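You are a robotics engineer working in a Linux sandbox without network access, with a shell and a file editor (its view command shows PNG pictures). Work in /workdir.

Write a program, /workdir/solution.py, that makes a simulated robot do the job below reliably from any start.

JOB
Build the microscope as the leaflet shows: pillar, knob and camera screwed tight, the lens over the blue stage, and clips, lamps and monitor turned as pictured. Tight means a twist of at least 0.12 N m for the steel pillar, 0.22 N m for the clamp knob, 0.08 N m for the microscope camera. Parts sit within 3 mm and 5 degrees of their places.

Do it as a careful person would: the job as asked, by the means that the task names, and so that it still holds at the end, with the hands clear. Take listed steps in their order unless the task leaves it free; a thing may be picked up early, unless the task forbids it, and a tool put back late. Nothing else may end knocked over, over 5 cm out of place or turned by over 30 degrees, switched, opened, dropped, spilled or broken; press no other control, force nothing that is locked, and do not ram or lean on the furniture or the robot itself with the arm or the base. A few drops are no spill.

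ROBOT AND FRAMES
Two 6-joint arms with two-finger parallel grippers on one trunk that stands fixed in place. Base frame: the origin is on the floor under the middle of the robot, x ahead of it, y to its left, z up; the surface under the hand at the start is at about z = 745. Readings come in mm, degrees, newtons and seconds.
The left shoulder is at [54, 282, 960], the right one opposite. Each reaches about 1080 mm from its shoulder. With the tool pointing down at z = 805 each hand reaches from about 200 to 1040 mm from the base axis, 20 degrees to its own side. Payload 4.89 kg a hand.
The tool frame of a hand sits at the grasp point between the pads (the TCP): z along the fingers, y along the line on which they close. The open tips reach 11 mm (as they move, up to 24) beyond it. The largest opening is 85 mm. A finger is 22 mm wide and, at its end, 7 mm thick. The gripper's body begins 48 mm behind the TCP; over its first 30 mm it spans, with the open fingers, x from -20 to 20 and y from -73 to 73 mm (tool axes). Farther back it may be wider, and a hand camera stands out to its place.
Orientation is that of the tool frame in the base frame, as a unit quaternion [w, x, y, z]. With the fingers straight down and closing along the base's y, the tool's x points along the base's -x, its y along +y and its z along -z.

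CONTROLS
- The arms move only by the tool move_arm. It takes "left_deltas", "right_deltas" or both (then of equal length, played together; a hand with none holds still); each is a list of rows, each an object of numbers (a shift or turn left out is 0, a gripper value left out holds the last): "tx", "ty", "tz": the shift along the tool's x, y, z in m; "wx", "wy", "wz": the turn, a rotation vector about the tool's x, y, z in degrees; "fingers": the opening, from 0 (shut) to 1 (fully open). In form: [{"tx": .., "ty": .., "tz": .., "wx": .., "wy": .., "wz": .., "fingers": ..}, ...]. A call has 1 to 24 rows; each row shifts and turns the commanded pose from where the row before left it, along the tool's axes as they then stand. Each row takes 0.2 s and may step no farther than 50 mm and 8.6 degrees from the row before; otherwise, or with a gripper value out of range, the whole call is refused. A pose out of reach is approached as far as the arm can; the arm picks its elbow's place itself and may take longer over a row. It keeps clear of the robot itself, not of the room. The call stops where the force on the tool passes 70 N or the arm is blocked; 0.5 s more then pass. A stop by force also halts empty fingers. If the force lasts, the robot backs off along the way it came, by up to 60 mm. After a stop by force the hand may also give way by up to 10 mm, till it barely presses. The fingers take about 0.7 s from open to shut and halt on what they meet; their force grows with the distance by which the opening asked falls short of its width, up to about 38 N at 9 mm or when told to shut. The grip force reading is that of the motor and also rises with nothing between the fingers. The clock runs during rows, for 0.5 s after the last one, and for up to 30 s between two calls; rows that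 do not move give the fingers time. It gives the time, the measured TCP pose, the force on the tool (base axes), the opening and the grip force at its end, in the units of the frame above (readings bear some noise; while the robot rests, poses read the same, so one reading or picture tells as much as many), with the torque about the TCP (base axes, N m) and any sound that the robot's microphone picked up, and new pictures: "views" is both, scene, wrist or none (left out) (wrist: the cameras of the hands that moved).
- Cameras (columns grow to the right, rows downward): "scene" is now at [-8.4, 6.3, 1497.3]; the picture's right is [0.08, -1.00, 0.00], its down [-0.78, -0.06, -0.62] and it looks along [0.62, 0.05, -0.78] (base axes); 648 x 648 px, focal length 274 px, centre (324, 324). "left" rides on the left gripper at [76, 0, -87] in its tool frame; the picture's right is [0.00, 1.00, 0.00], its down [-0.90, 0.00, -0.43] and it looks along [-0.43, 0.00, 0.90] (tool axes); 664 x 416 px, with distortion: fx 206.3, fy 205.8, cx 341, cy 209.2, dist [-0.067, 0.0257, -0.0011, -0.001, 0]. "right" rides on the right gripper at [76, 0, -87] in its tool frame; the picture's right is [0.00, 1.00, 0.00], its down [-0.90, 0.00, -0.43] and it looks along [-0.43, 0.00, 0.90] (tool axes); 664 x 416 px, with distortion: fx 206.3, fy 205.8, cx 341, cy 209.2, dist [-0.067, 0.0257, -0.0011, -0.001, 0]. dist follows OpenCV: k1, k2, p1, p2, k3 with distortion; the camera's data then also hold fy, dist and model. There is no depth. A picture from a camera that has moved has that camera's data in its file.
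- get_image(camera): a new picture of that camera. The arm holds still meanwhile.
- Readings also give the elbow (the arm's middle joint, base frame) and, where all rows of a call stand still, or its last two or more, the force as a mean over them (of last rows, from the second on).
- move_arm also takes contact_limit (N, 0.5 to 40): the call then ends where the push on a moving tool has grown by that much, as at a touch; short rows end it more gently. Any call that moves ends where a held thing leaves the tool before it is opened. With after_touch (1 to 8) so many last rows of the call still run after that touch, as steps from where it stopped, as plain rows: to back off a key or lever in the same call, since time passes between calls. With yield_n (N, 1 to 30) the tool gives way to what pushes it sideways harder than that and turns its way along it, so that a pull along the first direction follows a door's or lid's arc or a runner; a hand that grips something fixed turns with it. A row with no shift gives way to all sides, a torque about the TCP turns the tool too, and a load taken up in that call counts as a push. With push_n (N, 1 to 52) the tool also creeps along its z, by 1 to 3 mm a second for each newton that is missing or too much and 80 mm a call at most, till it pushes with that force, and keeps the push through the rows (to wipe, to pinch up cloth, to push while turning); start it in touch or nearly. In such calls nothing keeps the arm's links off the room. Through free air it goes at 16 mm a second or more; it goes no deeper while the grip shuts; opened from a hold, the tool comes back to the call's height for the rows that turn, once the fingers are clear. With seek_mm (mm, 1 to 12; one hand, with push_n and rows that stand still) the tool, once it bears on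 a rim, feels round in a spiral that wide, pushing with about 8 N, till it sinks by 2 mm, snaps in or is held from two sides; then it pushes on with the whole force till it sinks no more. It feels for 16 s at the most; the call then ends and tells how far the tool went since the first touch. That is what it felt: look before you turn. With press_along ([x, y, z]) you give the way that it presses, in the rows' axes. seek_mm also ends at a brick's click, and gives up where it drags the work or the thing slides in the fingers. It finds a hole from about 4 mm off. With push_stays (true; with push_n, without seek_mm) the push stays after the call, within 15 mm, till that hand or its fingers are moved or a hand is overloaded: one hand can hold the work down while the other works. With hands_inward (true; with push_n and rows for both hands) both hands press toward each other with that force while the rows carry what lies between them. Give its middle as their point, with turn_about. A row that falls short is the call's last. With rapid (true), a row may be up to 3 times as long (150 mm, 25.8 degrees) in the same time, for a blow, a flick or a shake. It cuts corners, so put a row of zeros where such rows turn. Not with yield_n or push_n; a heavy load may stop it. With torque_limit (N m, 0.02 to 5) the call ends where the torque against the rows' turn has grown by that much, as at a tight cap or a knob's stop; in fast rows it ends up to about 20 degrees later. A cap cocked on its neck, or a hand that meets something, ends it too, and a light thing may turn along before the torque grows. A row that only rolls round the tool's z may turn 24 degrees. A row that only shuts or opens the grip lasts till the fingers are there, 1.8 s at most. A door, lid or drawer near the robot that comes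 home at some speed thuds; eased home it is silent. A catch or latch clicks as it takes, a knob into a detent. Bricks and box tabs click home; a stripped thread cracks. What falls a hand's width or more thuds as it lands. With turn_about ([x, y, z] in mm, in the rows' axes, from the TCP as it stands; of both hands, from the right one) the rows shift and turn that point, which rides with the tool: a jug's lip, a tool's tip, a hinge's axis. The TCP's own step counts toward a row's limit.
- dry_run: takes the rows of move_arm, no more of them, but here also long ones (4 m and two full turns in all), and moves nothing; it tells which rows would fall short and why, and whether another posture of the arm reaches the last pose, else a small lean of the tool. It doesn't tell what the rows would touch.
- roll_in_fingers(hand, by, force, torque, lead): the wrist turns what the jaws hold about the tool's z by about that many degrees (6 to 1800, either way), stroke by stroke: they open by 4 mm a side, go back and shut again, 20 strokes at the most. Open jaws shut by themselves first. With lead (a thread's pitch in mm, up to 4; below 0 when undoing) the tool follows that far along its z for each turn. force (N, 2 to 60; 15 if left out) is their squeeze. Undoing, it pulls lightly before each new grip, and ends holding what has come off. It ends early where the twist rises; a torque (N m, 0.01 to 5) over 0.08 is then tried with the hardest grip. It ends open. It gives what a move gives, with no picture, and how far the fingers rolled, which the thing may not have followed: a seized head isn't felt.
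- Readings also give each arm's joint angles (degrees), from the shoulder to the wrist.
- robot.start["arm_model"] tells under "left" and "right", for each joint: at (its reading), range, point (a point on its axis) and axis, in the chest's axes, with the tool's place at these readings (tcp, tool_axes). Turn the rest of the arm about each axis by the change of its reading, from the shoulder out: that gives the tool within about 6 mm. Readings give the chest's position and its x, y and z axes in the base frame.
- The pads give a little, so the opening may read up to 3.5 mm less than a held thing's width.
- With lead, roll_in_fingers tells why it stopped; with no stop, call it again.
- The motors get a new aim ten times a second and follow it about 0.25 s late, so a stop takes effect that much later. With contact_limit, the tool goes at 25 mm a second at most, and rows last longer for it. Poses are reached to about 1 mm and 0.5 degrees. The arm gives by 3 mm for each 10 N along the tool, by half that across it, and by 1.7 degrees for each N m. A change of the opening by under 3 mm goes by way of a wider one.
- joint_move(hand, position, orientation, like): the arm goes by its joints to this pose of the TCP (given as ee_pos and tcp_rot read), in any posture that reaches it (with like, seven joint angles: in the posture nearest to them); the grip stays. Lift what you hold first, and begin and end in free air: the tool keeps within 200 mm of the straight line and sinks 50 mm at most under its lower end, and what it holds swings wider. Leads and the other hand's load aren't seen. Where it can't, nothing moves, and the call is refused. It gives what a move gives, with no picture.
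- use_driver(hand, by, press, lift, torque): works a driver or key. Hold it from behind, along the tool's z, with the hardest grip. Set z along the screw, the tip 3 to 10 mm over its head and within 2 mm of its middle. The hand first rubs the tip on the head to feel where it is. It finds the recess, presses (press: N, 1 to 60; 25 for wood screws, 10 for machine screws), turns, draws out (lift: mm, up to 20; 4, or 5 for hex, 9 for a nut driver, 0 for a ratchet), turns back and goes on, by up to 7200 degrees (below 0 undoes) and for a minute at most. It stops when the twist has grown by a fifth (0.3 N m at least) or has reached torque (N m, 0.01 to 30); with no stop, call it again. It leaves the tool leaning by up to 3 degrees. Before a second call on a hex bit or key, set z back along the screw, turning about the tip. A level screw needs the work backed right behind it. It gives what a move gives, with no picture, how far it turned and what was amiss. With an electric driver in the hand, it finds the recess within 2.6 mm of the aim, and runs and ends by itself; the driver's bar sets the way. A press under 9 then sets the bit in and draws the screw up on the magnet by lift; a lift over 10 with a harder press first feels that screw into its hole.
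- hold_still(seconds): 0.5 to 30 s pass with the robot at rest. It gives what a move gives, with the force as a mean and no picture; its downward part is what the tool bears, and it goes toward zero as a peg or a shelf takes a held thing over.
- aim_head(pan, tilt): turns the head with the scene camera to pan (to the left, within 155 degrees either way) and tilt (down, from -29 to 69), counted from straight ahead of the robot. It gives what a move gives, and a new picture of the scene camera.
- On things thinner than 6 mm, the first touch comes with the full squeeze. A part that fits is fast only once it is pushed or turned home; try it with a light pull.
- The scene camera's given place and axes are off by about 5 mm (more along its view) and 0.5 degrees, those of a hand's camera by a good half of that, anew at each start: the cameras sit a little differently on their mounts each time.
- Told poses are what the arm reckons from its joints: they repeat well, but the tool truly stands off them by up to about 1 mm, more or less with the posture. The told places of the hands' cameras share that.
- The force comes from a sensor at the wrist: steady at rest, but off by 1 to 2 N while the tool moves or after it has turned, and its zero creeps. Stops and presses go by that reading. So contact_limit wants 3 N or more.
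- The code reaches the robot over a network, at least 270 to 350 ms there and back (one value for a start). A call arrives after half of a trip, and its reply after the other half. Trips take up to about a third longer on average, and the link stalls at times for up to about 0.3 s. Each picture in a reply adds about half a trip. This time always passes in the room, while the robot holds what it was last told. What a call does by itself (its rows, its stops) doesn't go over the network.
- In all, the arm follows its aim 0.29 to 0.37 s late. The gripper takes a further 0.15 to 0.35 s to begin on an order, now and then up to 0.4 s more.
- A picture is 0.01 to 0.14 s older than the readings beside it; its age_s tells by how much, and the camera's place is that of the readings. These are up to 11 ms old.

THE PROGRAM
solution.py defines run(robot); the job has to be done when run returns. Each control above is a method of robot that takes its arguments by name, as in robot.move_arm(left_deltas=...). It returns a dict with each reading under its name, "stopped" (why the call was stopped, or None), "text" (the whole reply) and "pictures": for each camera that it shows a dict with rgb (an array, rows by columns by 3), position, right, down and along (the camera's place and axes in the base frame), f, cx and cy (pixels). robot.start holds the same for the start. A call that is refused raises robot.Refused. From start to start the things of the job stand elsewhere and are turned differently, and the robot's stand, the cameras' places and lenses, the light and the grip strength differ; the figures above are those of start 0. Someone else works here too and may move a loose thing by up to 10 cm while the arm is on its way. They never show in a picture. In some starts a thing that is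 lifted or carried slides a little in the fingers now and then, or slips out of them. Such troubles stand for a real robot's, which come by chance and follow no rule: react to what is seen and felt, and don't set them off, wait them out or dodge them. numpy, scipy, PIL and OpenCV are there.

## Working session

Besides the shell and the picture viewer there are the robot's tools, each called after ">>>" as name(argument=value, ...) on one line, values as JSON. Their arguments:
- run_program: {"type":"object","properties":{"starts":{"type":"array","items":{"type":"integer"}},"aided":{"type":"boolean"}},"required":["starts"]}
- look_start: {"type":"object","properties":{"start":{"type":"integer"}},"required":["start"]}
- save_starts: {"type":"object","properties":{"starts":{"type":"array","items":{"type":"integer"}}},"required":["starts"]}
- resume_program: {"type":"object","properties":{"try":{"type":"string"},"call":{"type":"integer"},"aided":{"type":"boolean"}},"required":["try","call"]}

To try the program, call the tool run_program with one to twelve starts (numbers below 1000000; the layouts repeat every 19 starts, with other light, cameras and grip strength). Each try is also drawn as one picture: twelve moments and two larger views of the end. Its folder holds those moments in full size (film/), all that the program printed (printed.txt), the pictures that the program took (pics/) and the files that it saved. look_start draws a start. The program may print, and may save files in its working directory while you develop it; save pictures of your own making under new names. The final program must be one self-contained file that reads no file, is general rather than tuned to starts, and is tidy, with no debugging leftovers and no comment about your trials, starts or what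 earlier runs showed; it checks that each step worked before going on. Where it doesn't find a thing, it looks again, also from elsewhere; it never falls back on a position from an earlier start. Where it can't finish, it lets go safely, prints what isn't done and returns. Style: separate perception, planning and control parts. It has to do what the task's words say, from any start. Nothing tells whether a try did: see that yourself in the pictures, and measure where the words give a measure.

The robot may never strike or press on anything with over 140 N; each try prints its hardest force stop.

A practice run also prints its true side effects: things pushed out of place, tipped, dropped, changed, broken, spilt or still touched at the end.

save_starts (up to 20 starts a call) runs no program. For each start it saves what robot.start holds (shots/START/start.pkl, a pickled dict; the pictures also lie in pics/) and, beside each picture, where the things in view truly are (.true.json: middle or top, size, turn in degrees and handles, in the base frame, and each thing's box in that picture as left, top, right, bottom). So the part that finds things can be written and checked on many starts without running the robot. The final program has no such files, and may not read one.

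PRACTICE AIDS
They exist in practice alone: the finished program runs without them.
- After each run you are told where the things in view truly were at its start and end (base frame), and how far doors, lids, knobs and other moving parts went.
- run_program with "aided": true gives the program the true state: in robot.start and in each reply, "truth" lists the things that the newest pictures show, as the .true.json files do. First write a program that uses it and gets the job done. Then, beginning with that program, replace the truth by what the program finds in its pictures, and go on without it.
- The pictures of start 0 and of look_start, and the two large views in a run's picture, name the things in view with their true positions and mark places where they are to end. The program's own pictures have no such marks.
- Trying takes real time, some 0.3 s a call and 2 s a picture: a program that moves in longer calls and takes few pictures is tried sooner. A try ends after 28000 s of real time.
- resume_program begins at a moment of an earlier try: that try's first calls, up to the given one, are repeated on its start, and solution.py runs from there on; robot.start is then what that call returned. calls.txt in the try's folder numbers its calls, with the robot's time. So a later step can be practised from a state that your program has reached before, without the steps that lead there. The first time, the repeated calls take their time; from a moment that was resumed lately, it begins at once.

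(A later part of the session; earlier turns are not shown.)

```bash
cd /workdir && cat src/k_*.py src/l_*.py
```

```text
# ======================================================================================
# Control: handling the parts
# ======================================================================================

HOVER = 16          # height of a part over its host before it goes on
REGRIP_COST = 5.5   # a dearer way to the seat is worse than setting the part down and taking it anew


class Fitter:
    """Takes parts, puts them on their seats, turns them and screws them tight."""

    def __init__(self, lookout):
        self.lookout, self.world = lookout, lookout.world
        self.spoilt = []    # arms and tool poses with which a grip went wrong

    def spaces(self, thing, place=None):
        place = thing.middle if place is None else place
        return {arm: (self.lookout.space(arm, thing), self.lookout.arm_cost(arm, place)) for arm in self.lookout.arms}

    def workable(self, plans, thing, hover):
        """The first of the plans for which there are clear paths that the arm can follow, or None."""
        failed = self.spoilt[-3:]
        for plan in plans:
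            if len(failed) > 25:
                break
            hold, arm = plan.hold, plan.arm
            take, leave = plan.take.pose @ hold.tool, plan.leave.pose @ hold.tool
            if any(other is arm and sum(gap(pose, bad)) < 12 for other, bad in failed for pose in (take, leave)):
                continue
            space, back = self.lookout.space(arm, thing), shift(z=-standoff(hold, thing.shape))
            loaded = np.vstack([hand_balls(hold.width), balls(carry(inverse(hold.tool), thing.shape.skin), 0)])
            if not (space.way_out(take @ back, hand_balls(plan.take.opening), 3)
                    and (not hover or space.way_out(shift(z=3) @ take, loaded, 3)) and self.in_reach(arm, take, back)):
                failed.append((arm, take))
            elif not (space.way_out(leave @ back, hand_balls(plan.leave.opening), 3)
                      and (not hover or space.way_out(shift(z=hover) @ leave, loaded, 3))
                      and self.in_reach(arm, leave, back)):
                failed.append((arm, leave))
            else:
                return plan
        return None

    def in_reach(self, arm, tool, back):
        self.lookout.use(arm)
        return arm.can_reach([shift(z=60) @ tool @ back, tool @ back, tool, shift(z=100) @ tool])

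    def ways_to_seat(self, thing, slot, pose, limit):
        """Plans for taking a part from this pose straight to its seat."""
        lying = replace(thing, pose=pose)
        return transfers(lying, fitting_holds(lying, self.world), self.spaces(thing, lying.middle),
                         seat_goals(self.world, thing, slot), limit)

    def ways_down(self, thing):
        holds = holds_of(thing, thing.kind.grips, self.world)
        return transfers(thing, holds, self.spaces(thing), rest_goals(self.world, thing))

    def way_aside(self, thing, slot):
        """A plan for setting a part down, if possible where an easy way to its seat begins."""
        world, kind, verdicts = self.world, thing.kind, {}

        def leads_on(plan):
            pose = world.laid_flat(kind, plan.leave.pose)
            key = tuple(np.round(4 * pose[:3, 1 if kind.period else 2:]).ravel())
            if key not in verdicts and len(verdicts) < 40:
                verdicts[key] = any(self.ways_to_seat(thing, slot, pose, REGRIP_COST - 0.5))
            return verdicts.get(key)

        return (self.workable(filter(leads_on, itertools.islice(self.ways_down(thing), 600)), thing, HOVER)
                or self.workable(self.ways_down(thing), thing, HOVER))

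    def bring(self, thing, slot):
        """Takes a loose part to its slot, or else to a place where it can be gripped better."""
        kind, views = thing.kind, self.study(thing)

        def to_seat(limit):
            return self.workable(self.ways_to_seat(thing, slot, thing.pose, limit), thing, kind.entry + HOVER)

        plan = to_seat(REGRIP_COST + 3 * thing.set_downs)
        aside = not plan and self.way_aside(thing, slot)
        plan = plan or aside or to_seat(4 * REGRIP_COST)
        if not plan:
            raise Mishap(f"there is no way to take the {kind.name}")
        self.pick(plan, thing, views)
        if aside:
            self.set_down(plan)
        else:
            self.put_on(plan, slot)

    def make_room(self, thing):
        """Sets aside the nearest part that crowds this one, and tells whether there was one."""
        distances = {other: other.distance(thing.skin()).min() for other in self.world.loose_parts
                     if other is not thing and other.kind is not MONITOR}
        for other in sorted((other for other in distances if distances[other] < 45), key=distances.get):
            views = self.study(other)
            if plan := self.workable(self.ways_down(other), other, HOVER):
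                self.pick(plan, other, views)
                self.set_down(plan)
                return True
        return False

    def way_on(self, arm, goals_for, hover):
        """A plan for the part that is in the hand, or None."""
        space, hold = self.lookout.space(arm), arm.hold
        for _, goal in sorted(goals_for(arm, hold), key=lambda option: option[0] + tilt_cost(option[1] @ hold.tool)):
            leave = np.isfinite(tilt_cost(goal @ hold.tool)) and station(space, arm.load.at(goal), hold)
            if leave and space.way_out(shift(z=hover) @ goal @ hold.tool, arm.carried, 3):
                return Transfer(arm, hold, leave=leave)
        return None

    def unload(self, arm, slot=None):
        """Goes on with a part that is still in the hand after a mishap: to its slot, or else to a free place."""
        thing, world = arm.load, self.world
        if plan := slot and self.way_on(arm, seat_goals(world, thing, slot), thing.kind.entry + HOVER):
            self.put_on(plan, slot)
        elif plan := self.way_on(arm, rest_goals(world, thing), HOVER):
            self.set_down(plan)
        else:
            lowest = carry(arm.pose, arm.carried[:, :3])[:, 2].min()
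            goal = shift(*free_spots(world, thing)[0][1] - [*thing.middle[:2], lowest]) @ thing.pose
            self.set_down(Transfer(arm, arm.hold, leave=Station(goal, arm.hold.width + 12, 0)))

    def study(self, thing):
        """Looks closely at a loose part before it is handled. Gives the views."""
        before = thing.score
        views = self.lookout.examine(thing, 1 if thing.pose[2, 2] > 0.999 and not thing.kind.twins else 2)
        self.expect(thing, views, before)
        return views

    def expect(self, thing, views, before):
        """Makes sure that a part, which had this score before, and its neighbours are still in their places."""
        gone = [thing] * bool(thing.score < np.clip(0.7 * before, POSSIBLE, LIKELY))
        gone += [other for other in self.world.gone_from(views[-1]) if other is not thing]
        if gone:
            self.lookout.lose(gone, views[-1:])
            raise Mishap(f"the {gone[0].kind.name} was not where it had been seen")

    def approach(self, plan, thing):
        """Brings the open fingers before a part, and gives the view from there."""
        self.lookout.use(plan.arm)
        tool = thing.pose @ plan.hold.tool @ shift(z=-standoff(plan.hold, thing.shape))
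        plan.arm.set_fingers(plan.take.opening)
        self.lookout.go(plan.arm, [tool])
        return self.lookout.look(plan.arm)

    def reach_round(self, plan, thing):
        """Slides the open fingers round a part."""
        arm, tool = plan.arm, thing.pose @ plan.hold.tool
        arm.travel([tool @ shift(z=6 - standoff(plan.hold, thing.shape))], 8)
        if not (arm.creep(tool @ shift(z=-12), 3) and arm.creep(tool, 1.5, 4)):
            if gap(arm.pose, tool)[0] > 2.5:
                self.spoilt.append((arm, tool))
                raise Mishap(f"the fingers met something on their way round the {thing.kind.name}")
            arm.follow([shift(z=1) @ arm.aimed])

    def close_on(self, plan, thing):
        if not plan.arm.pinch(plan.hold.width):
            self.spoilt.append((plan.arm, thing.pose @ plan.hold.tool))
            plan.arm.set_fingers(plan.take.opening)
            raise Mishap(f"the fingers did not close on the {thing.kind.name} as they should")

    def pick(self, plan, thing, views):
        arm, planned, before = plan.arm, thing.pose, thing.score
        views = [view for view in views if view.camera is arm.camera] + [self.approach(plan, thing)]
        self.world.confirm(thing, views)
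        self.expect(thing, views, before)
        if max(gap(planned, thing.pose)) > 5:
            raise Mishap(f"the {thing.kind.name} lies otherwise than it seemed")
        self.reach_round(plan, thing)
        grip = arm.pose
        self.close_on(plan, thing)
        off = inverse(thing.pose @ plan.hold.tool) @ grip
        arm.load, arm.hold = thing, replace(plan.hold, tool=plan.hold.tool @ shift(off[0, 3], 0, off[2, 3]))
        space = self.lookout.space(arm)
        rise = next((rise for rise in (24, 10) if space.is_clear([grip, shift(z=rise) @ grip], arm.carried, 3, True)), 3)
        arm.haven = shift(z=rise) @ arm.aimed
        arm.travel([arm.haven], 4)

    def look_with_load(self, arm, goal):
        """Takes a view and finds in it how the load lies in the fingers, which has to suit the goal."""
        view, load = self.lookout.look(arm), arm.load
        view.load, expected = None, load.pose
        load.pose = pose_in_hand(load, view)
        arm.hold = replace(arm.hold, tool=inverse(load.pose) @ arm.pose)
        view.load = load.at(load.pose)
        if max(gap(expected, load.pose)) > 5 and not station(self.lookout.space(arm), load.at(goal), arm.hold):
            raise Mishap(f"the {load.kind.name} slid in the fingers")
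        return view

    def let_go(self, plan, thing):
        arm, arm.load = plan.arm, None
        arm.set_fingers(plan.hold.width - 2, plan.hold.width + 3, plan.leave.opening)
        arm.travel([arm.aimed @ shift(z=-standoff(plan.hold, thing.shape))], 8)

    def set_down(self, plan):
        arm, thing, goal = plan.arm, plan.arm.load, plan.leave.pose
        self.lookout.go(arm, [shift(z=HOVER) @ goal @ arm.hold.tool])
        self.look_with_load(arm, goal)
        arm.travel([shift(z=8) @ goal @ arm.hold.tool], 5)
        arm.creep(shift(z=-3) @ goal @ arm.hold.tool, 0.8, 3.5)
        self.let_go(plan, thing)
        thing.pose, thing.set_downs = self.world.laid_flat(thing.kind, goal), thing.set_downs + 1

    def put_on(self, plan, slot):
        arm, thing, world, kind = plan.arm, plan.arm.load, self.world, slot.kind
        on_seat = inverse(shift(z=kind.proud) @ world.seat(slot)) @ plan.leave.pose
        host = world.all_of(slot.host)[0]

        def tool_at(height):
            return shift(z=height) @ world.seat(slot) @ on_seat @ arm.hold.tool

        self.lookout.go(arm, [tool_at(kind.entry + HOVER + rise) for rise in (30, 0)])
        for height in (HOVER, 5):
            world.track(host, [self.look_with_load(arm, plan.leave.pose)])
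            self.lookout.make_sure_of_base()
            arm.travel([tool_at(kind.entry + height)], 8)
        height = self.lower(arm, kind, tool_at(0))
        thing.slot = slot
        self.let_go(plan, thing)
        thing.pose = shift(z=height if kind.thread else 0) @ canonical(kind, world.seat(slot) @ on_seat)

    def lower(self, arm, kind, seated):
        """Pushes the load gently down to its seat, feeling for the hole if it catches. Gives the height that is left."""
        def height():
            return arm.pose[2, 3] - seated[2, 3]

        def down_to(level, step):
            drop = arm.aimed[2, 3] - seated[2, 3] - level
            return drop < 0.5 or arm.creep(shift(z=-drop) @ arm.aimed, step)

        home = kind.proud + np.clip((kind.entry - kind.proud) / 2, 1.8, 3)
        for _ in range(4):
            stages = [(max(kind.entry - 19, kind.proud - 1.5), 1), (kind.proud + 8, 3), (kind.proud - 1.5, 1)]
            if all(down_to(*stage) for stage in stages) or height() < home:
                return height()
            arm.seek(8)
            if height() < home:
                return height()
        raise Mishap(f"the {kind.name} does not go down to its seat")

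    def inspect(self, thing, count):
        """Looks at a built-in part and refits it."""
        arm, views = self.lookout.arm_for(thing.middle), []
        for _ in range(count):
            views.append(self.lookout.look_at(arm, thing, views))
        self.world.track_seated(thing, views)
        self.lookout.make_sure_of_base()
        return views

    def swivel(self, thing, angle, views):
        """Turns a part on its pin, by the whole angle or as far as one hold allows."""
        kind = thing.kind
        clamped = kind is FOCUS_ARM and len(self.world.carried_by(thing)) > 1
        shares = (1, 0.7, 0.5, 0.3) if abs(angle) > 30 else (1,)
        goals = [(3 * (1 - share), thing.pose @ turn(share * angle * Z)) for share in shares]

        def turned(plan):
            return angle * shares[[goal is plan.leave.pose for _, goal in goals].index(True)]

        def sweeps(plan):
            tools = [pose @ plan.hold.tool for pose in [thing.pose] + arc(thing.pose, turned(plan), 8)]
            return can_sweep(self.lookout.space(plan.arm, thing), tools, hand_balls(plan.hold.width))

        holds = holds_of(thing, [RING_GRIP] if clamped else kind.grips[:2 if kind is LAMP else 1], self.world)
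        plans = transfers(thing, holds, self.spaces(thing), lambda arm, hold: goals)
        plan = self.workable(filter(sweeps, plans), thing, 0)
        if not plan:
            raise Mishap(f"there is no way to turn the {kind.name}")
        self.grip_seated(plan, thing, views)
        self.close_on(plan, thing)
        for knob in self.world.all_of(KNOB) * clamped:
            knob.tight = False
        held = inverse(thing.pose) @ plan.arm.aimed
        poses = arc(thing.pose, turned(plan), 0.5 if clamped else 4)
        plan.arm.follow([pose @ held for pose in poses])
        self.world.move(thing, poses[-1])
        self.let_go(plan, thing)

    def grip_seated(self, plan, thing, views):
        views = [view for view in views if view.camera is plan.arm.camera] + [self.approach(plan, thing)]
        self.world.track(thing, views)
        self.lookout.make_sure_of_base()
        self.reach_round(plan, thing)

    def screw(self, thing, views, jammed=False):
        """Screws a part down till it takes its thread's torque; one that jammed on the way is undone a little first."""
        kind, thread = thing.kind, thing.kind.thread

        def stay(arm, hold):
            return [(abs(arm.kinematics.roll_of(thing.pose @ hold.tool) - 60) / 60, thing.pose)]

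        holds = [hold for hold in holds_of(thing, kind.grips, self.world) if hold.lean < 1]
        plan = self.workable(transfers(thing, holds, self.spaces(thing), stay), thing, 0)
        if not plan:
            raise Mishap(f"there is no way to screw the {kind.name}")
        arm = plan.arm
        self.grip_seated(plan, thing, views)
        if jammed:
            arm.roll(-360, replace(thread, torque=3 * thread.torque))
        calls = int(np.ceil(kind.proud / thread.pitch / 2))
        tight = any(arm.roll(720, thread) for _ in range(calls if thread.press else calls + 2))
        if thread.press and not tight and arm.pinch(plan.hold.width):
            idle = arm.torque[2]
            twists = [arm.press_and_twist(thread.press) - min(idle, 0.03) for _ in range(3)]
            tight = max(twists) > thread.torque
            arm.set_fingers(plan.leave.opening + 6)
        arm.travel([arm.aimed @ shift(z=-standoff(plan.hold, thing.shape))], 8)
        seat = self.world.seat(thing.slot)
        self.world.move(thing, frame(arm.pose[:3, 0], Z, seat[:3, 3]) if kind.period else seat)
        thing.tight = tight
        if not tight:
            raise Mishap(f"the {kind.name} did not come tight")


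# ======================================================================================
# The job
# ======================================================================================

ATTEMPTS = 16       # actions spent on one step of the leaflet before it is given up
SEAT_SLACK, TILT_SLACK = 2.2, 4.5


def work_order():
    """The leaflet's steps, with a second look at earlier ones wherever the work since may have disturbed them."""
    for count, slot in enumerate(LEAFLET_STEPS):
        if slot.kind is PILLAR:
            yield from (step for step in LEAFLET_STEPS[:count - 1] if step.slack)
        yield slot
        if slot.kind in (KNOB, MONITOR):
            yield from (step for step in LEAFLET_STEPS * 2 if step.kind in (FOCUS_ARM, KNOB))
    yield from (step for step in LEAFLET_STEPS if step.kind in (CLIP, LAMP))


class Job:
    """Works through the leaflet, and looks at each step's result before it goes on."""

    def __init__(self, robot):
        self.robot = robot
        self.lookout = Lookout(robot)
        self.world, self.fitter = self.lookout.world, Fitter(self.lookout)

    def misturn(self, thing):
        """The angle by which a built-in part still has to be turned, if that is more than its slot allows."""
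        angle = heading((inverse(thing.pose) @ self.world.seat(thing.slot))[:2, 0])
        return angle if thing.slot.slack and abs(angle) > thing.slot.slack else 0.0

    def sits_well(self, thing, proud=0.0):
        """Whether a part stands upright on its seat, or at most so much above it."""
        off = thing.pose[:3, 3] - self.world.seat(thing.slot)[:3, 3]
        upright = angle_between(thing.pose[:3, 2], Z) < TILT_SLACK + proud
        return upright and max(norm(off[:2]), off[2] - proud) < SEAT_SLACK

    def fault(self, slot):
        thing = self.world.built_in(slot)
        if thing is None:
            return "is not in its place"
        if slot.kind.thread and not thing.tight:
            return "is not tight"
        return "is not turned as pictured" if self.misturn(thing) else None

    def fetch(self, slot):
        """Brings a part for the slot. After repeated mishaps it clears the part's surroundings, or searches anew."""
        if not any(thing.kind is slot.kind for thing in self.world.loose_parts):
            self.lookout.survey()
        parts = [thing for thing in self.world.loose_parts if thing.kind is slot.kind]
        if not parts:
            raise Mishap(f"no {slot.kind.name} is to be seen")
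        thing = max(parts, key=lambda part: (-part.mishaps, part.set_downs, part.score))
        thing.mishaps += 1
        if thing.mishaps % 4:
            self.fitter.bring(thing, slot)
            thing.mishaps = 0
        elif not self.fitter.make_room(thing):
            self.lookout.lose([thing], refuted=[thing])

    def check(self, thing):
        """Looks whether a part sits on its seat; if not, it counts as loose again. Gives the views."""
        kind = thing.kind
        for count in (2, 3):
            views = self.fitter.inspect(thing, count)
            if thing.score > POSSIBLE and self.sits_well(thing, kind.proud * bool(kind.thread and not thing.tight)):
                return views
        if thing.score > POSSIBLE and thing.tight:
            thing.tight = False
            self.fitter.screw(thing, views, jammed=True)
        elif thing.score > POSSIBLE and len(self.world.carried_by(thing)) == 1:
            thing.slot = None
        else:
            self.lookout.lose(self.world.carried_by(thing), views)
        raise Mishap(f"the {kind.name} was not on its seat")

    def advance(self, slot):
        """Does the next thing that a step of the leaflet needs, and tells whether the step was already done."""
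        thing, arm = self.world.built_in(slot), self.lookout.active
        if arm and arm.load:
            arm.load.mishaps += 1
            self.fitter.unload(arm, slot if arm.load.kind is slot.kind and arm.load.mishaps % 5 else None)
        elif thing is None:
            self.fetch(slot)
        else:
            views = self.check(thing)
            if slot.kind.thread and not thing.tight:
                self.fitter.screw(thing, views)
            elif self.misturn(thing):
                self.fitter.swivel(thing, self.misturn(thing), views)
            else:
                return True
        return False

    def recover(self, mishap, slot):
        """Takes the working hand back into free air, and looks for what it has lost."""
        arm, fallen = self.lookout.active, None
        if isinstance(mishap, Slip):
            fallen, arm.load = arm.load, None
            arm.set_fingers(arm.hold.width + 8)
        if arm:
            arm.travel([shift(z=30) @ arm.aimed if arm.haven is None else arm.haven], 8)
        if fallen:
            seat = self.world.seat(slot)
            if fallen.kind is slot.kind and norm((canonical(fallen.kind, fallen.pose) - seat)[:2, 3]) < 4:
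                fallen.slot, fallen.pose = slot, frame(fallen.pose[:3, 0], Z, seat[:3, 3] + fallen.kind.proud * Z)
            else:
                self.lookout.lose([fallen])

    def complete(self, slot):
        """Works on a step till it is seen to be done, and tells whether it is."""
        trouble = None
        for _ in range(ATTEMPTS):
            try:
                if trouble:
                    mishap, trouble = trouble, None
                    self.recover(mishap, slot)
                if self.advance(slot):
                    return True
            except (Mishap, self.robot.Refused) as mishap:
                print(f"Mishap: {mishap}.")
                trouble = mishap
        return False

    def withdraw(self):
        """Sets down what is still in a hand, and takes the hand away from the work."""
        arm = self.lookout.active
        for _ in range(3):
            try:
                if arm and arm.load:
                    self.fitter.unload(arm)
                return self.lookout.use(None)
            except (Mishap, self.robot.Refused) as mishap:
                print(f"Mishap: {mishap}.")
                arm.load = None if isinstance(mishap, Slip) else arm.load

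    def do(self):
        self.lookout.wake()
        all(self.complete(slot) for slot in work_order())
        self.withdraw()
        for slot in LEAFLET_STEPS:
            if self.fault(slot):
                print(f"Not done: the {slot.kind.name} {self.fault(slot)}.")


def run(robot):
    cv2.setNumThreads(1)
    Job(robot).do()
```

```bash
cd /workdir && cat src/d_*.py src/g_*.py src/h_*.py
```

```text
# ======================================================================================
# Perception: finding things by their colours
# ======================================================================================

def ramp(value, zero, one):
    return np.clip((value - zero) / (one - zero), 0, 1)


def level_grid(low, high, cell, z):
    x, y = np.meshgrid(np.arange(low[0], high[0], cell), np.arange(low[1], high[1], cell), indexing="ij")
    return np.stack([x, y, np.full(x.shape, z)], -1)


def learn_table_colour(views):
    """Takes the bluer part of what a camera shows of the work area as the table."""
    points = level_grid((350, -520), (850, 520), 12, TABLE_HEIGHT).reshape(-1, 3)
    rgb = np.vstack([sample(cv2.blur(v.rgb, (3, 3)), v.project(points)[None])[0][v.sees(points)] for v in views]) + 3.0
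    blueness = rgb[:, 2] / rgb[:, 0]
    views[0].camera.table_colour = np.median(rgb[blueness > 0.87 * np.percentile(blueness, 85)], axis=0)


def hull_of(view, points):
    points = points[(points - view.eye) @ view.pose[:3, 2] > 5]
    return [cv2.convexHull(view.project(points).round().astype(np.int32))] if len(points) > 2 else []


def blank_out(mask, view, bodies):
    for body in bodies:
        for skin in body.shape.skins:
            cv2.fillPoly(mask, hull_of(view, carry(body.pose, skin)), 0)
    return mask


def floor_labels(view):
    """Numbers each pixel by the floor whose top it looks at; 0 for their sides, the hand and the room beyond."""
    labels = np.full(view.rgb.shape[:2], not view.floors, np.uint8)
    for number, floor in enumerate(view.floors, 1):
        slab = floor.shape.solids[0]
        for level, label in ((-1, 0), (1, number)):
            rim = [view.project(carry(floor.pose, slab.rim(level))).round().astype(np.int32)]
            cv2.polylines(cv2.fillPoly(labels, rim, label), rim, True, 0, 3)
    return blank_out(labels, view, view.foreground)


def background(rgb, labels):
    """The median colour round each pixel on its own floor; a chequer of black and white keeps other pixels neutral."""
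    small, result = rgb[::2, ::2], rgb.copy()
    chequer = (np.indices(small.shape[:2]).sum(0) % 2 * 255).astype(np.uint8)[..., None]
    for label in range(1, labels.max() + 1):
        median = cv2.medianBlur(np.where(labels[::2, ::2, None] == label, small, chequer), 25)
        cv2.copyTo(cv2.resize(median, rgb.shape[1::-1]), np.uint8(labels == label), result)
    return result


@lru_cache(maxsize=20)
def colours_of(view):
    """For each named colour, a picture of how well each pixel matches it, from 0 to 255.

    Steel mirrors its surroundings, so it is known only by standing out from the floor.
    """
    smooth, labels = cv2.GaussianBlur(view.rgb, (0, 0), 0.8), floor_labels(view)

    def tones(rgb):
        rgb = (rgb + np.float32(3)) / view.camera.table_colour.astype(np.float32)
        red, green, blue = cv2.split(cv2.log(rgb))
        light = cv2.log(sum(cv2.split(rgb)) / 3)
        return light, blue - red - 0.15 * light, green - (red + blue) / 2

    light, cool, tint = tones(smooth)
    light_around, cool_around, _ = tones(background(smooth, labels))
    plain = ramp(np.abs(tint), 0.2, 0.1)
    black = ramp(light, -0.75, -1.1)
    grey = np.maximum(ramp(cool, -0.8, -0.62) * ramp(cool, -0.12, -0.28), black) * plain
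    striking = np.where(labels, ramp(np.hypot(light - light_around, 2 * (cool - cool_around)), 0.12, 0.35), 0.5)
    wood = ramp(np.abs(cool + 0.9), 0.3, 0.17) * plain * (1 - black)
    bare_board = wood * np.isin(labels, [n for n, floor in enumerate(view.floors, 1) if floor.kind in HOLDERS])
    maps = dict(table=ramp(np.abs(cool), 0.3, 0.15), wood=wood,
                grey=grey, white=grey * ramp(light, -0.3, 0.15), dark=grey * ramp(light, 0.45, -0.1),
                steel=striking * plain * ramp(light, -1.3, -0.7) * ramp(cool, -0.05, -0.2) * (1 - 0.7 * bare_board),
                red=ramp(tint, -0.1, -0.25), brass=ramp(tint, 0.12, 0.25), blue=ramp(cool, 0.2, 0.38))
    return {name: (255 * match).astype(np.uint8) for name, match in maps.items()}


def unexplained(view, known):
    """A mask of the pixels that should show a bare floor."""
    return cv2.erode(blank_out(np.uint8(255) * (floor_labels(view) > 0), view, known), np.ones((3, 3), np.uint8))


class Evidence:
    """Level maps over a part of the table of how far the views agree that a point shows a colour."""

    def __init__(self, views, low, high, cell, known=()):
        self.views, self.cell, self.low = views, cell, np.array(low[:2], float)
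        self.coarse = level_grid(self.low + 3.5 * cell, np.add(high[:2], 8 * cell), 8 * cell, TABLE_HEIGHT)
        self.size = 8 * np.array(self.coarse.shape[:2])
        self.masks = [unexplained(view, known) for view in views]
        self.layers, self.pictures = {}, {}

    def layer(self, colour, height):
        height = 2 * self.cell * round(height / (2 * self.cell))
        if colour not in self.pictures:
            self.pictures[colour] = [cv2.merge([colours_of(view)[colour] & mask, mask])
                                     for view, mask in zip(self.views, self.masks)]
        if (colour, height) not in self.layers:
            points, total = self.coarse + height * Z, np.zeros((*self.size, 2), np.float32)
            for view, picture in zip(self.views, self.pictures[colour]):
                near = np.minimum(300 / np.linalg.norm(points - view.eye, axis=-1), 1.3) ** 3
                weight = np.maximum(near, 0.2 / len(self.views) ** 2) * ((points - view.eye) @ view.pose[:3, 2] > 30)
                pixels, weight = (cv2.resize(m.astype(np.float32), self.size[::-1].tolist())
                                  for m in (view.project(points), np.dstack([weight, weight])))
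                total += cv2.remap(picture, pixels, None, cv2.INTER_LINEAR) * weight
            self.layers[colour, height] = (255 * (total[..., 0] + 1.5) / (total[..., 1] + 6)).astype(np.uint8)
        return self.layers[colour, height]


def laid(kind, rest):
    """The pose of a part that lies this way on the plane z = 0, with its middle over the origin."""
    return shift(*-carry(rest, kind.shape.middle)[:2], -carry(rest, kind.shape.skin)[:, 2].min()) @ rest


def thinned(rows, count):
    return rows[np.linspace(0, len(rows), min(count, len(rows)), endpoint=False).astype(int)]


def template(kind, pose, margin):
    """Probes (colour, point, weight): points of the part that show a colour, and points beside it that don't."""
    above = carry(inverse(pose), [1, 2, 1e5])
    up, inside, beside = unit(above), [], []
    for solid in (solid for solid in kind.shape.solids if solid.colour):
        shape = Shape([solid], margin)
        points, tangents = shape.outline(above)
        out = margin * unit(np.cross(tangents, up))
        points, out = np.vstack([points, points]), np.vstack([out, -out])
        free = ~shape.hides(points + out - 300 * up, above, margin / 2) & (kind.shape.distance(points + out) > margin / 2)
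        chosen = thinned(np.flatnonzero(free), int(2.2 * np.sqrt(free.sum())) + 1)
        inside += [(solid.colour, p) for p in (points - 0.7 * out)[chosen]]
        beside += [(solid.colour, p) for p in (points + 1.3 * out)[chosen]]
        if isinstance(solid, Rod):
            inside += [(solid.colour, solid.a + t * (solid.b - solid.a)) for t in fractions(solid.length, 14, 0)]
    return [(colour, carry(pose, point), sign / len(probes))
            for sign, probes in ((1, inside), (-0.8, beside)) for colour, point in probes]


def candidates(kind, evidence, lifts, count):
    """Rough poses at which the colours fit the kind best, with their scores."""
    cell, found = evidence.cell, []
    for rest in kind.rests:
        pose = laid(kind, rest)
        probes = template(kind, pose, 1.6 * cell)
        border = int(max(norm(point[:2]) for _, point, _ in probes) / cell) + 2
        period = kind.period if abs(rest[2, 2]) > 0.99 else 180 if kind.reversible else 360
        yaws = np.linspace(0, period, max(1, int(np.radians(period) * min(border, 24) / 2.5)), endpoint=False)
        best, choice = np.full(evidence.size, -1, np.float32), np.zeros(evidence.size, np.int16)
        options = list(itertools.product(lifts, yaws))
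        padded = lru_cache(None)(lambda colour, z: np.pad(evidence.layer(colour, z), border, constant_values=64))
        for index, (lift, yaw) in enumerate(options):
            sums = np.zeros((2, *evidence.size), np.uint16)
            cells = np.round(carry(turn(yaw * Z), [point for _, point, _ in probes]) / cell).astype(int) + border
            for (colour, point, weight), (i, j, _) in zip(probes, cells):
                layer = padded(colour, 2 * cell * round((point[2] + lift) / (2 * cell)))
                sums[int(weight < 0)] += layer[i:i + evidence.size[0], j:j + evidence.size[1]]
            score = sums[0] * np.float32(probes[0][2] / 255) + sums[1] * np.float32(probes[-1][2] / 255)
            choice[score > best] = index
            best = np.maximum(best, score)
        peaks = np.argwhere((best == cv2.dilate(best, np.ones((5, 5), np.uint8))) & (best > 0.12))
        for peak in peaks[np.argsort(-best[tuple(peaks.T)])[:count]]:
            lift, yaw = options[choice[tuple(peak)]]
            place = shift(*(evidence.low + peak * cell), TABLE_HEIGHT + lift)
            found.append((float(best[tuple(peak)]), place @ turn(yaw * Z) @ pose))
    found.sort(key=lambda candidate: -candidate[0])
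    middles = np.array([carry(pose, kind.shape.middle) for _, pose in found])
    return [found[i] for i in range(len(found))
            if (np.linalg.norm(middles[:i] - middles[i], axis=1) < kind.shape.reach).sum() < 4][:count]


# ======================================================================================
# Planning: free space, paths and viewpoints
# ======================================================================================

ROOMY = 12.0        # clearance beyond which more is no better
CEILING = TABLE_HEIGHT + 430


def pointing_down(position, yaw=0.0):
    return shift(*position) @ turn(yaw * Z) @ POINTING_DOWN


def balls(points, radius):
    return np.column_stack([points, np.broadcast_to(radius, len(points))])


@lru_cache(maxsize=None)
def hand_balls(opening):
    """The hand's skin in the tool's frame, with a margin that grows from the finger tips to the wrist."""
    points = np.vstack([gripper_shape(opening).skin, WRIST.skin])
    points = points[(points[:, 2] > -25) | (np.arange(len(points)) % 3 == 0)]
    return balls(points, 5 * ramp(points[:, 2], -10, -110))


class Space:
    """The free space for one arm: above the table, off the walls and between the bodies."""

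    def __init__(self, kinematics, table, bodies):
        self.kinematics, self.table = kinematics, table
        self.boxes = [(body, skin.min(0), skin.max(0)) for body in bodies for skin in [body.skin()]]

    def room_for(self, points, radii):
        local = carry(inverse(self.table.pose), points)
        walls = self.table.shape.high[:2] + WALL_GAP
        room = min(ROOMY, *((free - radii).min() for free in (local[:, 2], *(walls - local[:, :2]).T)))
        lows, highs = points.T - radii, points.T + radii
        lowest, highest = lows.min(1), highs.max(1)
        for body, low, high in self.boxes:
            if np.maximum(low - highest, lowest - high).max() < room:
                near = ((highs > low[:, None] - room) & (lows < high[:, None] + room)).all(0)
                room = (body.distance(points[near]) - radii[near]).min(initial=room)
        return room

    def room(self, tool, carried):
        """The least clearance of the arm and of the balls that its tool carries."""
        links = self.kinematics.links(tool)
        if links is None:
            return -np.inf
        return min(self.room_for(links[:, :3], links[:, 3]), self.room_for(carry(tool, carried[:, :3]), carried[:, 3]))

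    def is_clear(self, corners, carried, margin, leaving=False):
        """Whether the way by these corners keeps the margin; when leaving a tight place, it may gain it bit by bit."""
        at_start = min(self.room(corners[0], carried) - 0.6, 0.5 * margin) if leaving else margin
        for a, b in zip(corners, corners[1:]):
            for pose in self.kinematics.route(a, b, 8 if leaving else 16, 12):
                gained = 0.012 * margin * max(0.0, norm(pose[:3, 3] - corners[0][:3, 3]) - 25)
                if not self.room(pose, carried) > min(margin, at_start + gained):
                    return False
        return True

    def way_out(self, tool, carried, margin):
        """Corners from the pose to one from which the tool can rise: itself, or a step aside from what overhangs."""
        steps = [ORIGIN] + [carry(turn(bearing * Z), (length, 0, rise))
                            for rise in (22, 5) for length in (35, 80) for bearing in range(0, 360, 45)]
        for step in steps:
            corners = [tool, shift(z=step[2]) @ tool, shift(*step) @ tool] if step.any() else [tool]
            climb = np.clip(TABLE_HEIGHT + 230 - tool[2, 3], 1, 160)
            if self.is_clear(corners + [shift(z=climb) @ corners[-1]], carried, margin, leaving=True):
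                return corners
        return None

    def path(self, start, goal, carried):
        """The corners of a clear path that goes up, across and down, or None."""
        for margin in (10, 3):
            out, back = self.way_out(start, carried, margin), self.way_out(goal, carried, margin)
            if not (out and back):
                continue
            for height in np.arange(max(out[-1][2, 3], back[-1][2, 3]), CEILING, 30):
                a, b = (shift(z=height - pose[2, 3]) @ pose for pose in (out[-1], back[-1]))
                open_air = pointing_down((max(self.table.pose[0, 3] - 170, 450), (a[1, 3] + b[1, 3]) / 2, height))
                for across in ([a, b], [a, open_air, b]):
                    if self.is_clear(across, carried, margin):
                        return out[1:] + across + back[::-1]
        return None


def viewpoints(space, carried, body, screens, eyes, start):
    """Poses of the tool for a close look at a body, best first: unhidden, near, and unlike the earlier eyes."""
    points, options = carry(body.pose, thinned(body.shape.skin, 23)), []
    for yaw, height, back in itertools.product(range(0, 360, 30), (75, 115, 165, 230, 300), (0, 45)):
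        tool = pointing_down((*body.middle[:2], points[:, 2].max() + height), yaw) @ shift(x=-back)
        eye = carry(tool, HAND_CAMERA)
        hidden = np.any([other.hides(points, eye, -0.3) for other in screens], axis=0).mean()
        alike = max((ramp(angle_between(eye - body.middle, other - body.middle), 45, 0) for other in eyes), default=0)
        rolling = abs(space.kinematics.roll_of(tool) - 0.7 * space.kinematics.roll_of(start))
        options.append((height / 150 + back / 200 + 4 * hidden + 2 * alike + rolling / 300, tool))
    return (tool for _, tool in sorted(options, key=lambda option: option[0])
            if abs(space.kinematics.roll_of(tool)) < 165 and space.room(tool, carried) >= ROOMY)


# ======================================================================================
# Planning: how to hold a part and where to take it
# ======================================================================================

MOST_TILT = 63      # of the tool from the vertical
GRAZING = 0.2       # the least clearance of the fingers


@dataclass(eq=False)
class Hold:
    tool: np.ndarray    # the tool's pose in the part's frame
    width: int
    contact: float      # the length of the part that lies between the pads
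    cost: float

    @property
    def lean(self):
        return angle_between(self.tool[:3, 2], -Z)


@dataclass(eq=False)
class Station:
    """A pose of the part at which the hand takes or leaves it, and how far the fingers open there."""
    pose: np.ndarray
    opening: int
    cost: float


@dataclass(eq=False)
class Transfer:
    arm: object
    hold: Hold
    take: Station = None
    leave: Station = None


def tilt_cost(tool):
    tilt = angle_between(tool[:3, 2], -Z)
    return 0.6 * (tilt / 45) ** 2 if tilt <= MOST_TILT else np.inf


def approaches(grip, pose):
    """The closing and pointing directions of the tool that suit a grip of a part at this pose."""
    axis = pose[:3, :3] @ grip.axis
    level = unit(np.cross(axis, Z)) if abs(axis[2]) < 0.995 else pose[:3, 1]
    first, step = (level, 15) if grip.across is None else (pose[:3, :3] @ grip.across, 180)
    for closing in (carry(turn(angle * axis), first) for angle in range(0, 360, step)):
        for pointing in (carry(turn(angle * closing), -axis) for angle in range(0, 360, 15)):
            if abs(closing[2]) < 0.55 and -pointing[2] > np.cos(np.radians(MOST_TILT)):
                yield closing, pointing


def holds_of(thing, grips, world):
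    """All ways to pinch a part by these grips with the finger tips above what it lies on."""
    holds, back = [], inverse(thing.pose)
    for grip in grips:
        a, axis, tip = carry(thing.pose, grip.a), thing.pose[:3, :3] @ grip.axis, tip_reach(grip.width)
        line = a + np.outer(fractions(grip.length, 0.5) * grip.length, axis)
        tips = np.array([(x, side * (grip.width / 2 + y), tip) for x in np.linspace(-1, 1, 5) * PAD_HALF_WIDTH
                         for side in (-1, 1) for y in (0, PAD_THICKNESS + 4)])
        for closing, pointing in approaches(grip, thing.pose):
            sideways = norm(np.cross(pointing, axis))
            first = frame(np.cross(closing, pointing), pointing, a + pointing * (9 * sideways - tip))
            for rank, spot in enumerate(grip.spots):
                ends = carry(first, tips) + spot * axis
                sunk = max(0.0, (world.floor_heights(ends, 0.5) + 1.0 - ends[:, 2]).max())
                rise = unit(Z - axis * axis[2]) if abs(axis[2]) < 0.5 else -pointing
                tool = shift(*(spot * axis + rise * sunk / rise[2])) @ first
                x, _, z = carry(inverse(tool), line).T
                between_pads = (np.abs(x) < PAD_HALF_WIDTH - sideways) & (z < tip - sideways) & (z > tip - PAD_LENGTH)
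                contact = grip.length * between_pads.mean()
                if contact > min(0.3 * grip.length, 3.5):
                    cost = (grip.cost + 0.12 * rank + 0.5 * sideways + 2.5 * abs(closing[2]) + tilt_cost(tool)
                            + 2.5 * ramp(contact, min(grip.length, 14), 0))
                    if thing.kind.balance:
                        lever = carry(thing.pose, thing.kind.balance) - line[between_pads].mean(0)
                        cost += 0.5 * (np.cross(lever, Z) @ closing / 30) ** 2
                    holds.append(Hold(back @ tool, grip.width, contact, cost))
    return holds


def standoff(hold, shape):
    """How far the tool backs off from a hold to be clear of the part."""
    return float(np.clip(tip_reach(hold.width) - carry(inverse(hold.tool), shape.skin)[:, 2].min() + 14, 40, 110))


def station(space, part, hold):
    """How the hand can come to, or go from, this hold on the part; None if there is no room."""
    tool, shut = part.pose @ hold.tool, hand_balls(hold.width)
    if (abs(space.kinematics.roll_of(tool)) > 160 or space.room(tool, shut) < GRAZING
            or part.distance(carry(tool, shut[:, :3])).min() < -1.2):
        return None
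    options = []
    for spare, cost in ((12, 0.0), (7, 0.5)):
        hand = hand_balls(hold.width + spare)
        for back in (0, 5, 12, 25, standoff(hold, part.shape)):
            pose = tool @ shift(z=-back)
            room = space.room(pose, hand)
            if room < GRAZING or part.distance(carry(pose, hand[:, :3])).min() < 2:
                break
            cost += 0.5 * ramp(room, min(1 + 0.5 * back, 8), 0)
        else:
            options.append(Station(part.pose, hold.width + spare, cost))
            if cost < 0.5:
                break
    return min(options, key=lambda option: option.cost, default=None)


def transfers(thing, holds, spaces, goals_for, limit=99.0):
    """Ways to take a thing to one of its goals, cheapest first; the costly checks are put off as long as possible.

    `spaces` gives each arm's free space and cost, `goals_for` the costs and poses of the goals for an arm and a hold.
    """
    order, queue = itertools.count(), []

    def push(cost, plan, goal=None):
        if cost < limit:
            heapq.heappush(queue, (cost, next(order), plan, goal))

    for arm, hold in itertools.product(spaces, holds):
        push(spaces[arm][1] + hold.cost, Transfer(arm, hold))
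    while queue:
        cost, _, plan, goal = heapq.heappop(queue)
        space, hold = spaces[plan.arm][0], plan.hold
        if plan.leave:
            yield plan
        elif plan.take:
            leave = station(space, thing.at(goal), hold)
            if leave:
                push(cost + leave.cost, replace(plan, leave=leave))
        elif take := station(space, thing, hold):
            roll = space.kinematics.roll_of(thing.pose @ hold.tool)
            for extra, goal in goals_for(plan.arm, hold):
                rolling = abs(space.kinematics.roll_of(goal @ hold.tool) - roll) + abs(roll) / 2
                push(cost + take.cost + extra + tilt_cost(goal @ hold.tool) + rolling / 900, replace(plan, take=take), goal)


def flip_for(kind, hold):
    """The turn that puts the held end of a reversible part on top."""
    return turn(180 * X, kind.shape.middle * Z) if kind.reversible and hold.lean > 90 else UPRIGHT


def fitting_holds(thing, world):
    """The holds with which a part can go on its seat."""
    kind = thing.kind
    return [hold for hold in holds_of(thing, kind.grips, world)
            if min(hold.lean, 180 - hold.lean if kind.reversible else 180) <= kind.lean]


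def seat_goals(world, thing, slot):
    """Poses in which a part may go on its seat. One that has to point a certain way can be turned there afterwards."""
    kind, seat = thing.kind, shift(z=slot.kind.proud) @ world.seat(slot)
    others = [other for other in world.things if other is not thing and other.kind not in (BASE, PILLAR, slot.host)]
    goals = [(1.2 + abs(yaw) / 120 if yaw and slot.slack else 0.0, seat @ turn(yaw * Z)) for yaw in range(-180, 180, 15)]
    goals = [(cost, pose) for cost, pose in goals
             if all(other.distance(carry(pose, kind.shape.skin[::3])).min() > -1.5 for other in others) or not cost]
    return lambda arm, hold: [(cost, pose @ flip_for(kind, hold)) for cost, pose in goals]


def free_spots(world, thing, count=8):
    """Level, roomy places near a part on which to set it down, with their costs."""
    low, high = world.table_area()
    spots = level_grid(low + (110, 200, 0), high - (130, 200, 0), 20, 0).reshape(-1, 3)
    radius = thing.shape.reach + 8
    spots[:, 2] = world.floor_heights(spots, radius)
    spots = spots[(spots[:, 2] - world.floor_heights(spots, -radius) < 1) & (spots[:, 2] < TABLE_HEIGHT + 14)]
    skins = np.vstack([other.skin()[::5] for other in world.things if other is not thing])
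    room = cKDTree(skins[skins[:, 2] > TABLE_HEIGHT + 12, :2]).query(spots[:, :2])[0] - radius
    costs = np.linalg.norm(spots - thing.middle, axis=1) / 500 + 1.5 * ramp(room, 70, 0) + ramp(spots[:, 0], 480, 300)
    chosen = []
    for index in np.argsort(costs):
        if room[index] > 5 and len(chosen) < count and all(norm(spots[index] - spot) > 90 for _, spot in chosen):
            chosen.append((costs[index], spots[index]))
    return chosen


def rest_goals(world, thing):
    """Poses in which to set a part down for a better hold: upright if it can be, else flat, else leaning as it does."""
    kind, spots = thing.kind, free_spots(world, thing)
    rests = [(0.0, UPRIGHT)] * kind.stands + [(3.5 * kind.stands, rest) for rest in kind.rests if abs(rest[2, 2]) < 0.5]
    groups = []
    for cost, rest in rests + [(2.5 + 2 * kind.stands, thing.pose)]:
        poses = [turn(yaw * Z) @ laid(kind, rest) for yaw in range(0, 360, 30)]
        groups.append([(cost + extra + (pose[0, 2] + 1) / 2, shift(*spot) @ pose) for extra, spot in spots for pose in poses])

    def goals_for(arm, hold):
        flip = flip_for(kind, hold)
        return [(cost, pose @ flip) for group in groups if np.isfinite(tilt_cost(group[0][1] @ flip @ hold.tool))
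                for cost, pose in group]

    return goals_for


def arc(pose, angle, step=3.0):
    """The poses of a part as it turns about its own axis."""
    return [pose @ turn(part * Z) for part in np.linspace(0, angle, int(abs(angle) / step) + 3)[1:]]


def can_sweep(space, tools, carried):
    rolls = [space.kinematics.roll_of(tool) for tool in tools]
    return np.abs(np.diff(rolls)).max() < 30 and all(space.room(tool, carried) > GRAZING for tool in tools)
```

```bash
cd /workdir && cat build.py dev/wrap.py dev/hooks.py dev/R.py dev/ed.py; ls runs; du -sh runs; df -h /workdir | tail -1
```

```text
import glob,sys
s=''.join(open(f).read() for f in sorted(glob.glob('/workdir/src/*.py')))
if '--dev' in sys.argv: s+=open('/workdir/dev/wrap.py').read().replace("exec(open('/workdir/dev/hooks.py').read())",open('/workdir/dev/hooks.py').read())
for a in sys.argv[1:]:
    if a.endswith('.py'): s+=open(a).read()
compile(s,'solution.py','exec'); open('/workdir/solution.py','w').write(s); print(s.count('\n'),'lines')


# ---- dev harness (appended by build.py --dev) ----
import sys as _sys, os as _os, pickle as _pk, time as _tm, traceback as _tb
_sys.path.insert(0,'/workdir/dev')
from rec import Recorder
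np.set_printoptions(precision=1,suppress=True,linewidth=220)
_S={'robot':None,'truth':[], 'depth':0}
_named={n:v for n,v in list(globals().items()) if isinstance(v,Kind)}
_named.update({n+'.shape':v.shape for n,v in list(_named.items())}); _named.update({f'slot{i}':s for i,s in enumerate(LEAFLET_STEPS)})
_ids={id(v):n for n,v in _named.items()}
class _P(_pk.Pickler):
    def persistent_id(s,o):
        if o is _S['robot']: return 'robot'
        if isinstance(o,type) and globals().get(o.__name__) is o and o.__module__==Job.__module__: return 'class:'+o.__name__
        if isinstance(o,View): return 'view'
        return _ids.get(id(o))
class _U(_pk.Unpickler):
    def persistent_load(s,n): return _S['robot'] if n=='robot' else None if n=='view' else globals()[n[6:]] if n.startswith('class:') else _named[n]
def _say(*a): print('%4d'%(_S['robot'].n-1),' '*_S['depth'],*a,flush=True)
def _d(a,b,axes=None):
    axes=shift(*a[:3,3]) if axes is None else axes
    m=inverse(axes)@b@inverse(a)@axes; return str(np.r_[m[:3,3],rotvec_of(m)]).replace('  ',' ').replace('  ',' ')
def _tr(th):
    T=[t for t in getattr(_S['robot'],'truth',[]) if t['name'].endswith(th.kind.name)]
    s=' %s sc%.2f tilt%.0f'%(th.kind.name,th.score,angle_between(th.pose[:3,2],Z))
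    if not T: return s+' at %s'%th.middle
    t=min(T,key=lambda t:norm(th.middle-t['centre']))
    return s+' err%s truetilt%s'%(th.middle-t['centre'],t['tilt'])+(' dyaw%.1f'%wrap(heading(th.pose[:3,0])-t['yaw'],th.kind.period) if th.kind.period and t['tilt']<30 else '')
def _hook(owner,name,before=None,after=None):
    f=globals()[name] if owner is None else getattr(owner,name,None)
    if f is None: return
    def g(*a,**k):
        m=before(*a,**k) if before else None
        r=f(*a,**k)
        if after: after(m,r,*a,**k)
        return r
    if owner is None: globals()[name]=g
    else: setattr(owner,name,g)
def _ck(job,slot,*a):
    if not isinstance(_S['robot'],Recorder): return
    _os.makedirs('ck',exist_ok=True); _P(open('ck/%04d.pkl'%(_S['robot'].n-1),'wb')).dump(job)
exec(open('/workdir/dev/hooks.py').read())
def _resume(robot,path):
    job=_U(open(path,'rb')).load(); job.lookout.wake=lambda: job.lookout.__dict__.pop('wake')
    order=list(work_order())[job._n-1:]; globals()['work_order']=lambda: order; job._n-=1; job.do(); return job
_run=run
def run(robot):
    _S['robot']=robot=Recorder(robot); t0=_tm.time(); cv2.setNumThreads(1)
    try:
        if robot.start['clock']>1:
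            path=open('/workdir/dev/resume.txt').read().strip(); robot.n=int(path[-8:-4])+1; _resume(robot,path)
        else: _run(robot)
    except Exception: print(_tb.format_exc()[-1500:])
    import resource
    print('END calls %d pictures %d real %.0f cpu %.0f mem %d'%(robot.n,robot.pics,_tm.time()-t0,_tm.process_time(),resource.getrusage(0).ru_maxrss/1000))
_log=open('trace.txt','w') if _os.path.basename(_os.getcwd())!='workdir' else _sys.stdout
_print=print
def _say(*a): _print('%4d'%(_S['robot'].n-1),*a,file=_log,flush=True)
def print(*a,**k):
    _print(*a,**k)
    if _log is not _sys.stdout: _say('!!',*a)
def _plan(p): return 'none' if not p else '%s lean%.0f w%d cont%.0f costs %.1f %.1f %.1f open %d %d'%(p.arm.side,p.hold.lean,p.hold.width,p.hold.contact,p.hold.cost,p.take.cost,p.leave.cost,p.take.opening,p.leave.opening)
_hook(Job,'advance',lambda j,s,*a:(_ck(j,s),_say('== ',s.kind.name,'cpu%.0f'%_tm.process_time()) if not j.world.built_in(s) else None))
_hook(World,'take_stock',None,lambda m,r,w,*a:_say('stock',*[_tr(t)+';' for t in r if len(r)<5 or t.score<0.45],'missing',[k.name for k in w.missing()]))
_hook(None,'calibrate',None,lambda m,r,v,b:_say('calib',_d(np.eye(4),v[0].camera.offset),r[:3,3],'%.1f'%heading(r[:3,0])))
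_hook(Lookout,'examine',lambda l,t,*a:t.pose,lambda m,r,l,t,*a:_say('examine',_tr(t)))
_hook(World,'confirm',lambda w,t,v:t.pose,lambda m,r,w,t,v:_say('confirm',_tr(t),_d(m,t.pose)))
_hook(World,'track',lambda w,t,v:t.pose,lambda m,r,w,t,v:_say('  track',t.kind.name,'%.2f'%t.score,_d(m,t.pose)) if _sys._getframe(2).f_code.co_name not in('track','track_seated') else None)
_hook(World,'track_seated',None,lambda m,r,w,t,v:_say('seated',_tr(t),'off seat',_d(w.seat(t.slot),t.pose)))
_hook(None,'pose_in_hand',None,lambda m,r,l,v:_say('  in hand %.2f'%agreement(l.at(r),[v]),_d(l.pose,r,v.hand.pose@shift(z=10))))
_hook(Fitter,'workable',lambda *a:_tm.process_time(),lambda m,r,*a:_say('plan',_plan(r),'%.1fs'%(_tm.process_time()-m)))
_hook(Fitter,'lower',lambda f,arm,*a:arm.force,lambda m,r,f,arm,*a:_say('lowered %.1f'%r,'force',arm.force-m))
_hook(Fitter,'swivel',lambda f,t,a,*x:_say('swivel %.1f'%a))
_hook(Fitter,'set_down',lambda *a:_say('set down'))
_hook(Arm,'pinch',lambda a,w:a.force,lambda m,r,a,w:_say('pinch',w,a.opening,a.force-m))
_hook(Arm,'creep',lambda a,*x:a.force,lambda m,r,a,g,*x:None if r else _say('  touch %.1f short'%gap(a.pose,g)[0],a.force-m))
_hook(Arm,'seek',lambda a,*x:a.pose,lambda m,r,a,*x:_say('  SEEK',(a.pose-m)[:3,3]))
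_hook(Arm,'roll',lambda a,*x:a.pose,lambda m,r,a,*x:_say('roll',r,_S['robot'].last.get('fingers rolled'),(a.pose-m)[:3,3]))
_hook(Arm,'press_and_twist',None,lambda m,r,a,*x:_say('twist',r))
_hook(Job,'complete',lambda j,s:setattr(j,'_n',getattr(j,'_n',0)+1))
_hook(Lookout,'survey',lambda l:_say('SURVEY'))
_hook(Fitter,'unload',lambda *a:_say('UNLOAD'))
_hook(Fitter,'make_room',lambda *a:_say('MAKE ROOM'))
_seen=[]
def _events(m,r,arm,*a):
    T=getattr(_S['robot'],'truth',[])
    if arm.load: _S['held']=(arm.load.kind.name,_S['robot'].pics)
    for t in T:
        same=[u for u in _seen if u['name']==t['name']]
        if any(norm(np.subtract(u['centre'],t['centre']))<2.5 and abs(wrap(u['yaw']-t['yaw']))<(3 if t['name'][-3:] in('ase','arm','lip','amp','ard','tor') else 999) for u in same): continue
        free=[u for u in same if not any(v['name']==u['name'] and v is not t and norm(np.subtract(u['centre'],v['centre']))<2.5 for v in T)]
        if len(same)<(2 if t['name'][-4:] in ('clip','lamp') else 1) or not free: _seen.append(t); continue
        u=min(free,key=lambda u:norm(np.subtract(u['centre'],t['centre']))); _seen.remove(u); _seen.append(t)
        h=_S.get('held',('?',0))
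        if not (h[0]==t['name'] and _S['robot'].pics-h[1]<3): _say('  MOVED',t['name'],np.subtract(t['centre'],u['centre']),'yaw',wrap(t['yaw']-u['yaw']),'tilt',u['tilt'],t['tilt'])
_hook(Arm,'picture',None,_events)
# usage: exec(open('/workdir/dev/R.py').read())
import sys,os,time
ARGS=sys.argv[1:]; sys.argv=['x']
exec(open('/workdir/dev/replay.py').read().split("if __name__")[0]); exec(open('/workdir/dev/why.py').read())
cv2.setNumThreads(1)
def pics_of(run,a=0,b=1e9): return [n for f in sorted(glob.glob(folder(run)+'/rec/*.pkl')) for n in [int(f[-8:-4])] if a<=n<=b and os.path.getsize(f)>6e4]
def cks_of(run): return [int(f[-8:-4]) for f in sorted(glob.glob(folder(run)+'/ck/*.pkl'))]
def truth_of(run,N):
    T=[]
    for n in N:
        for t in pickle.load(open(f'{folder(run)}/rec/{n:04d}.pkl','rb')).get('truth') or []:
            if not any(u['name']==t['name'] and norm(np.subtract(u['centre'],t['centre']))<5 for u in T): T.append(t)
    return T
def survey_of(run):
    n=cks_of(run)[0]; job=checkpoint(run,n); N=pics_of(run,1,n)[1:15]
    return job,[view_at(run,k,job) for k in N],truth_of(run,N)
def show(ims,cols=4,f='/tmp/a.png'): cv2.imwrite(f,mosaic(ims,cols))
import glob
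def P(p): return glob.glob('/workdir/src/'+p+'_*.py')[0] if len(p)==1 else p
def sub(p,a,b,n=1):
    p=P(p); s=open(p).read(); assert a in s,(p,a); open(p,'w').write(s.replace(a,b) if n==0 else s.replace(a,b,n))
def span(p,a,b,new):
    p=P(p); s=open(p).read(); i=s.index(a); j=s.index(b,i) if b else len(s); open(p,'w').write(s[:i]+new+s[j:])
002_start1
003_start0
004_start0
005_start0
006_start0
007_start0
008_start0
009_start0
010_start0
011_start20
011_start21
011_start22
011_start23
011_start24
011_start25
011_start26
011_start27
011_start28
012_start19
012_start29
012_start30
012_start31
012_start32
012_start33
012_start34
012_start35
012_start36
012_start37
013_start0
014_start46
014_start50
014_start52
015_start38
015_start39
015_start40
015_start41
015_start42
015_start43
015_start44
015_start45
1.9G	runs
/dev/vda        252G  3.4G   78G   5% /
```

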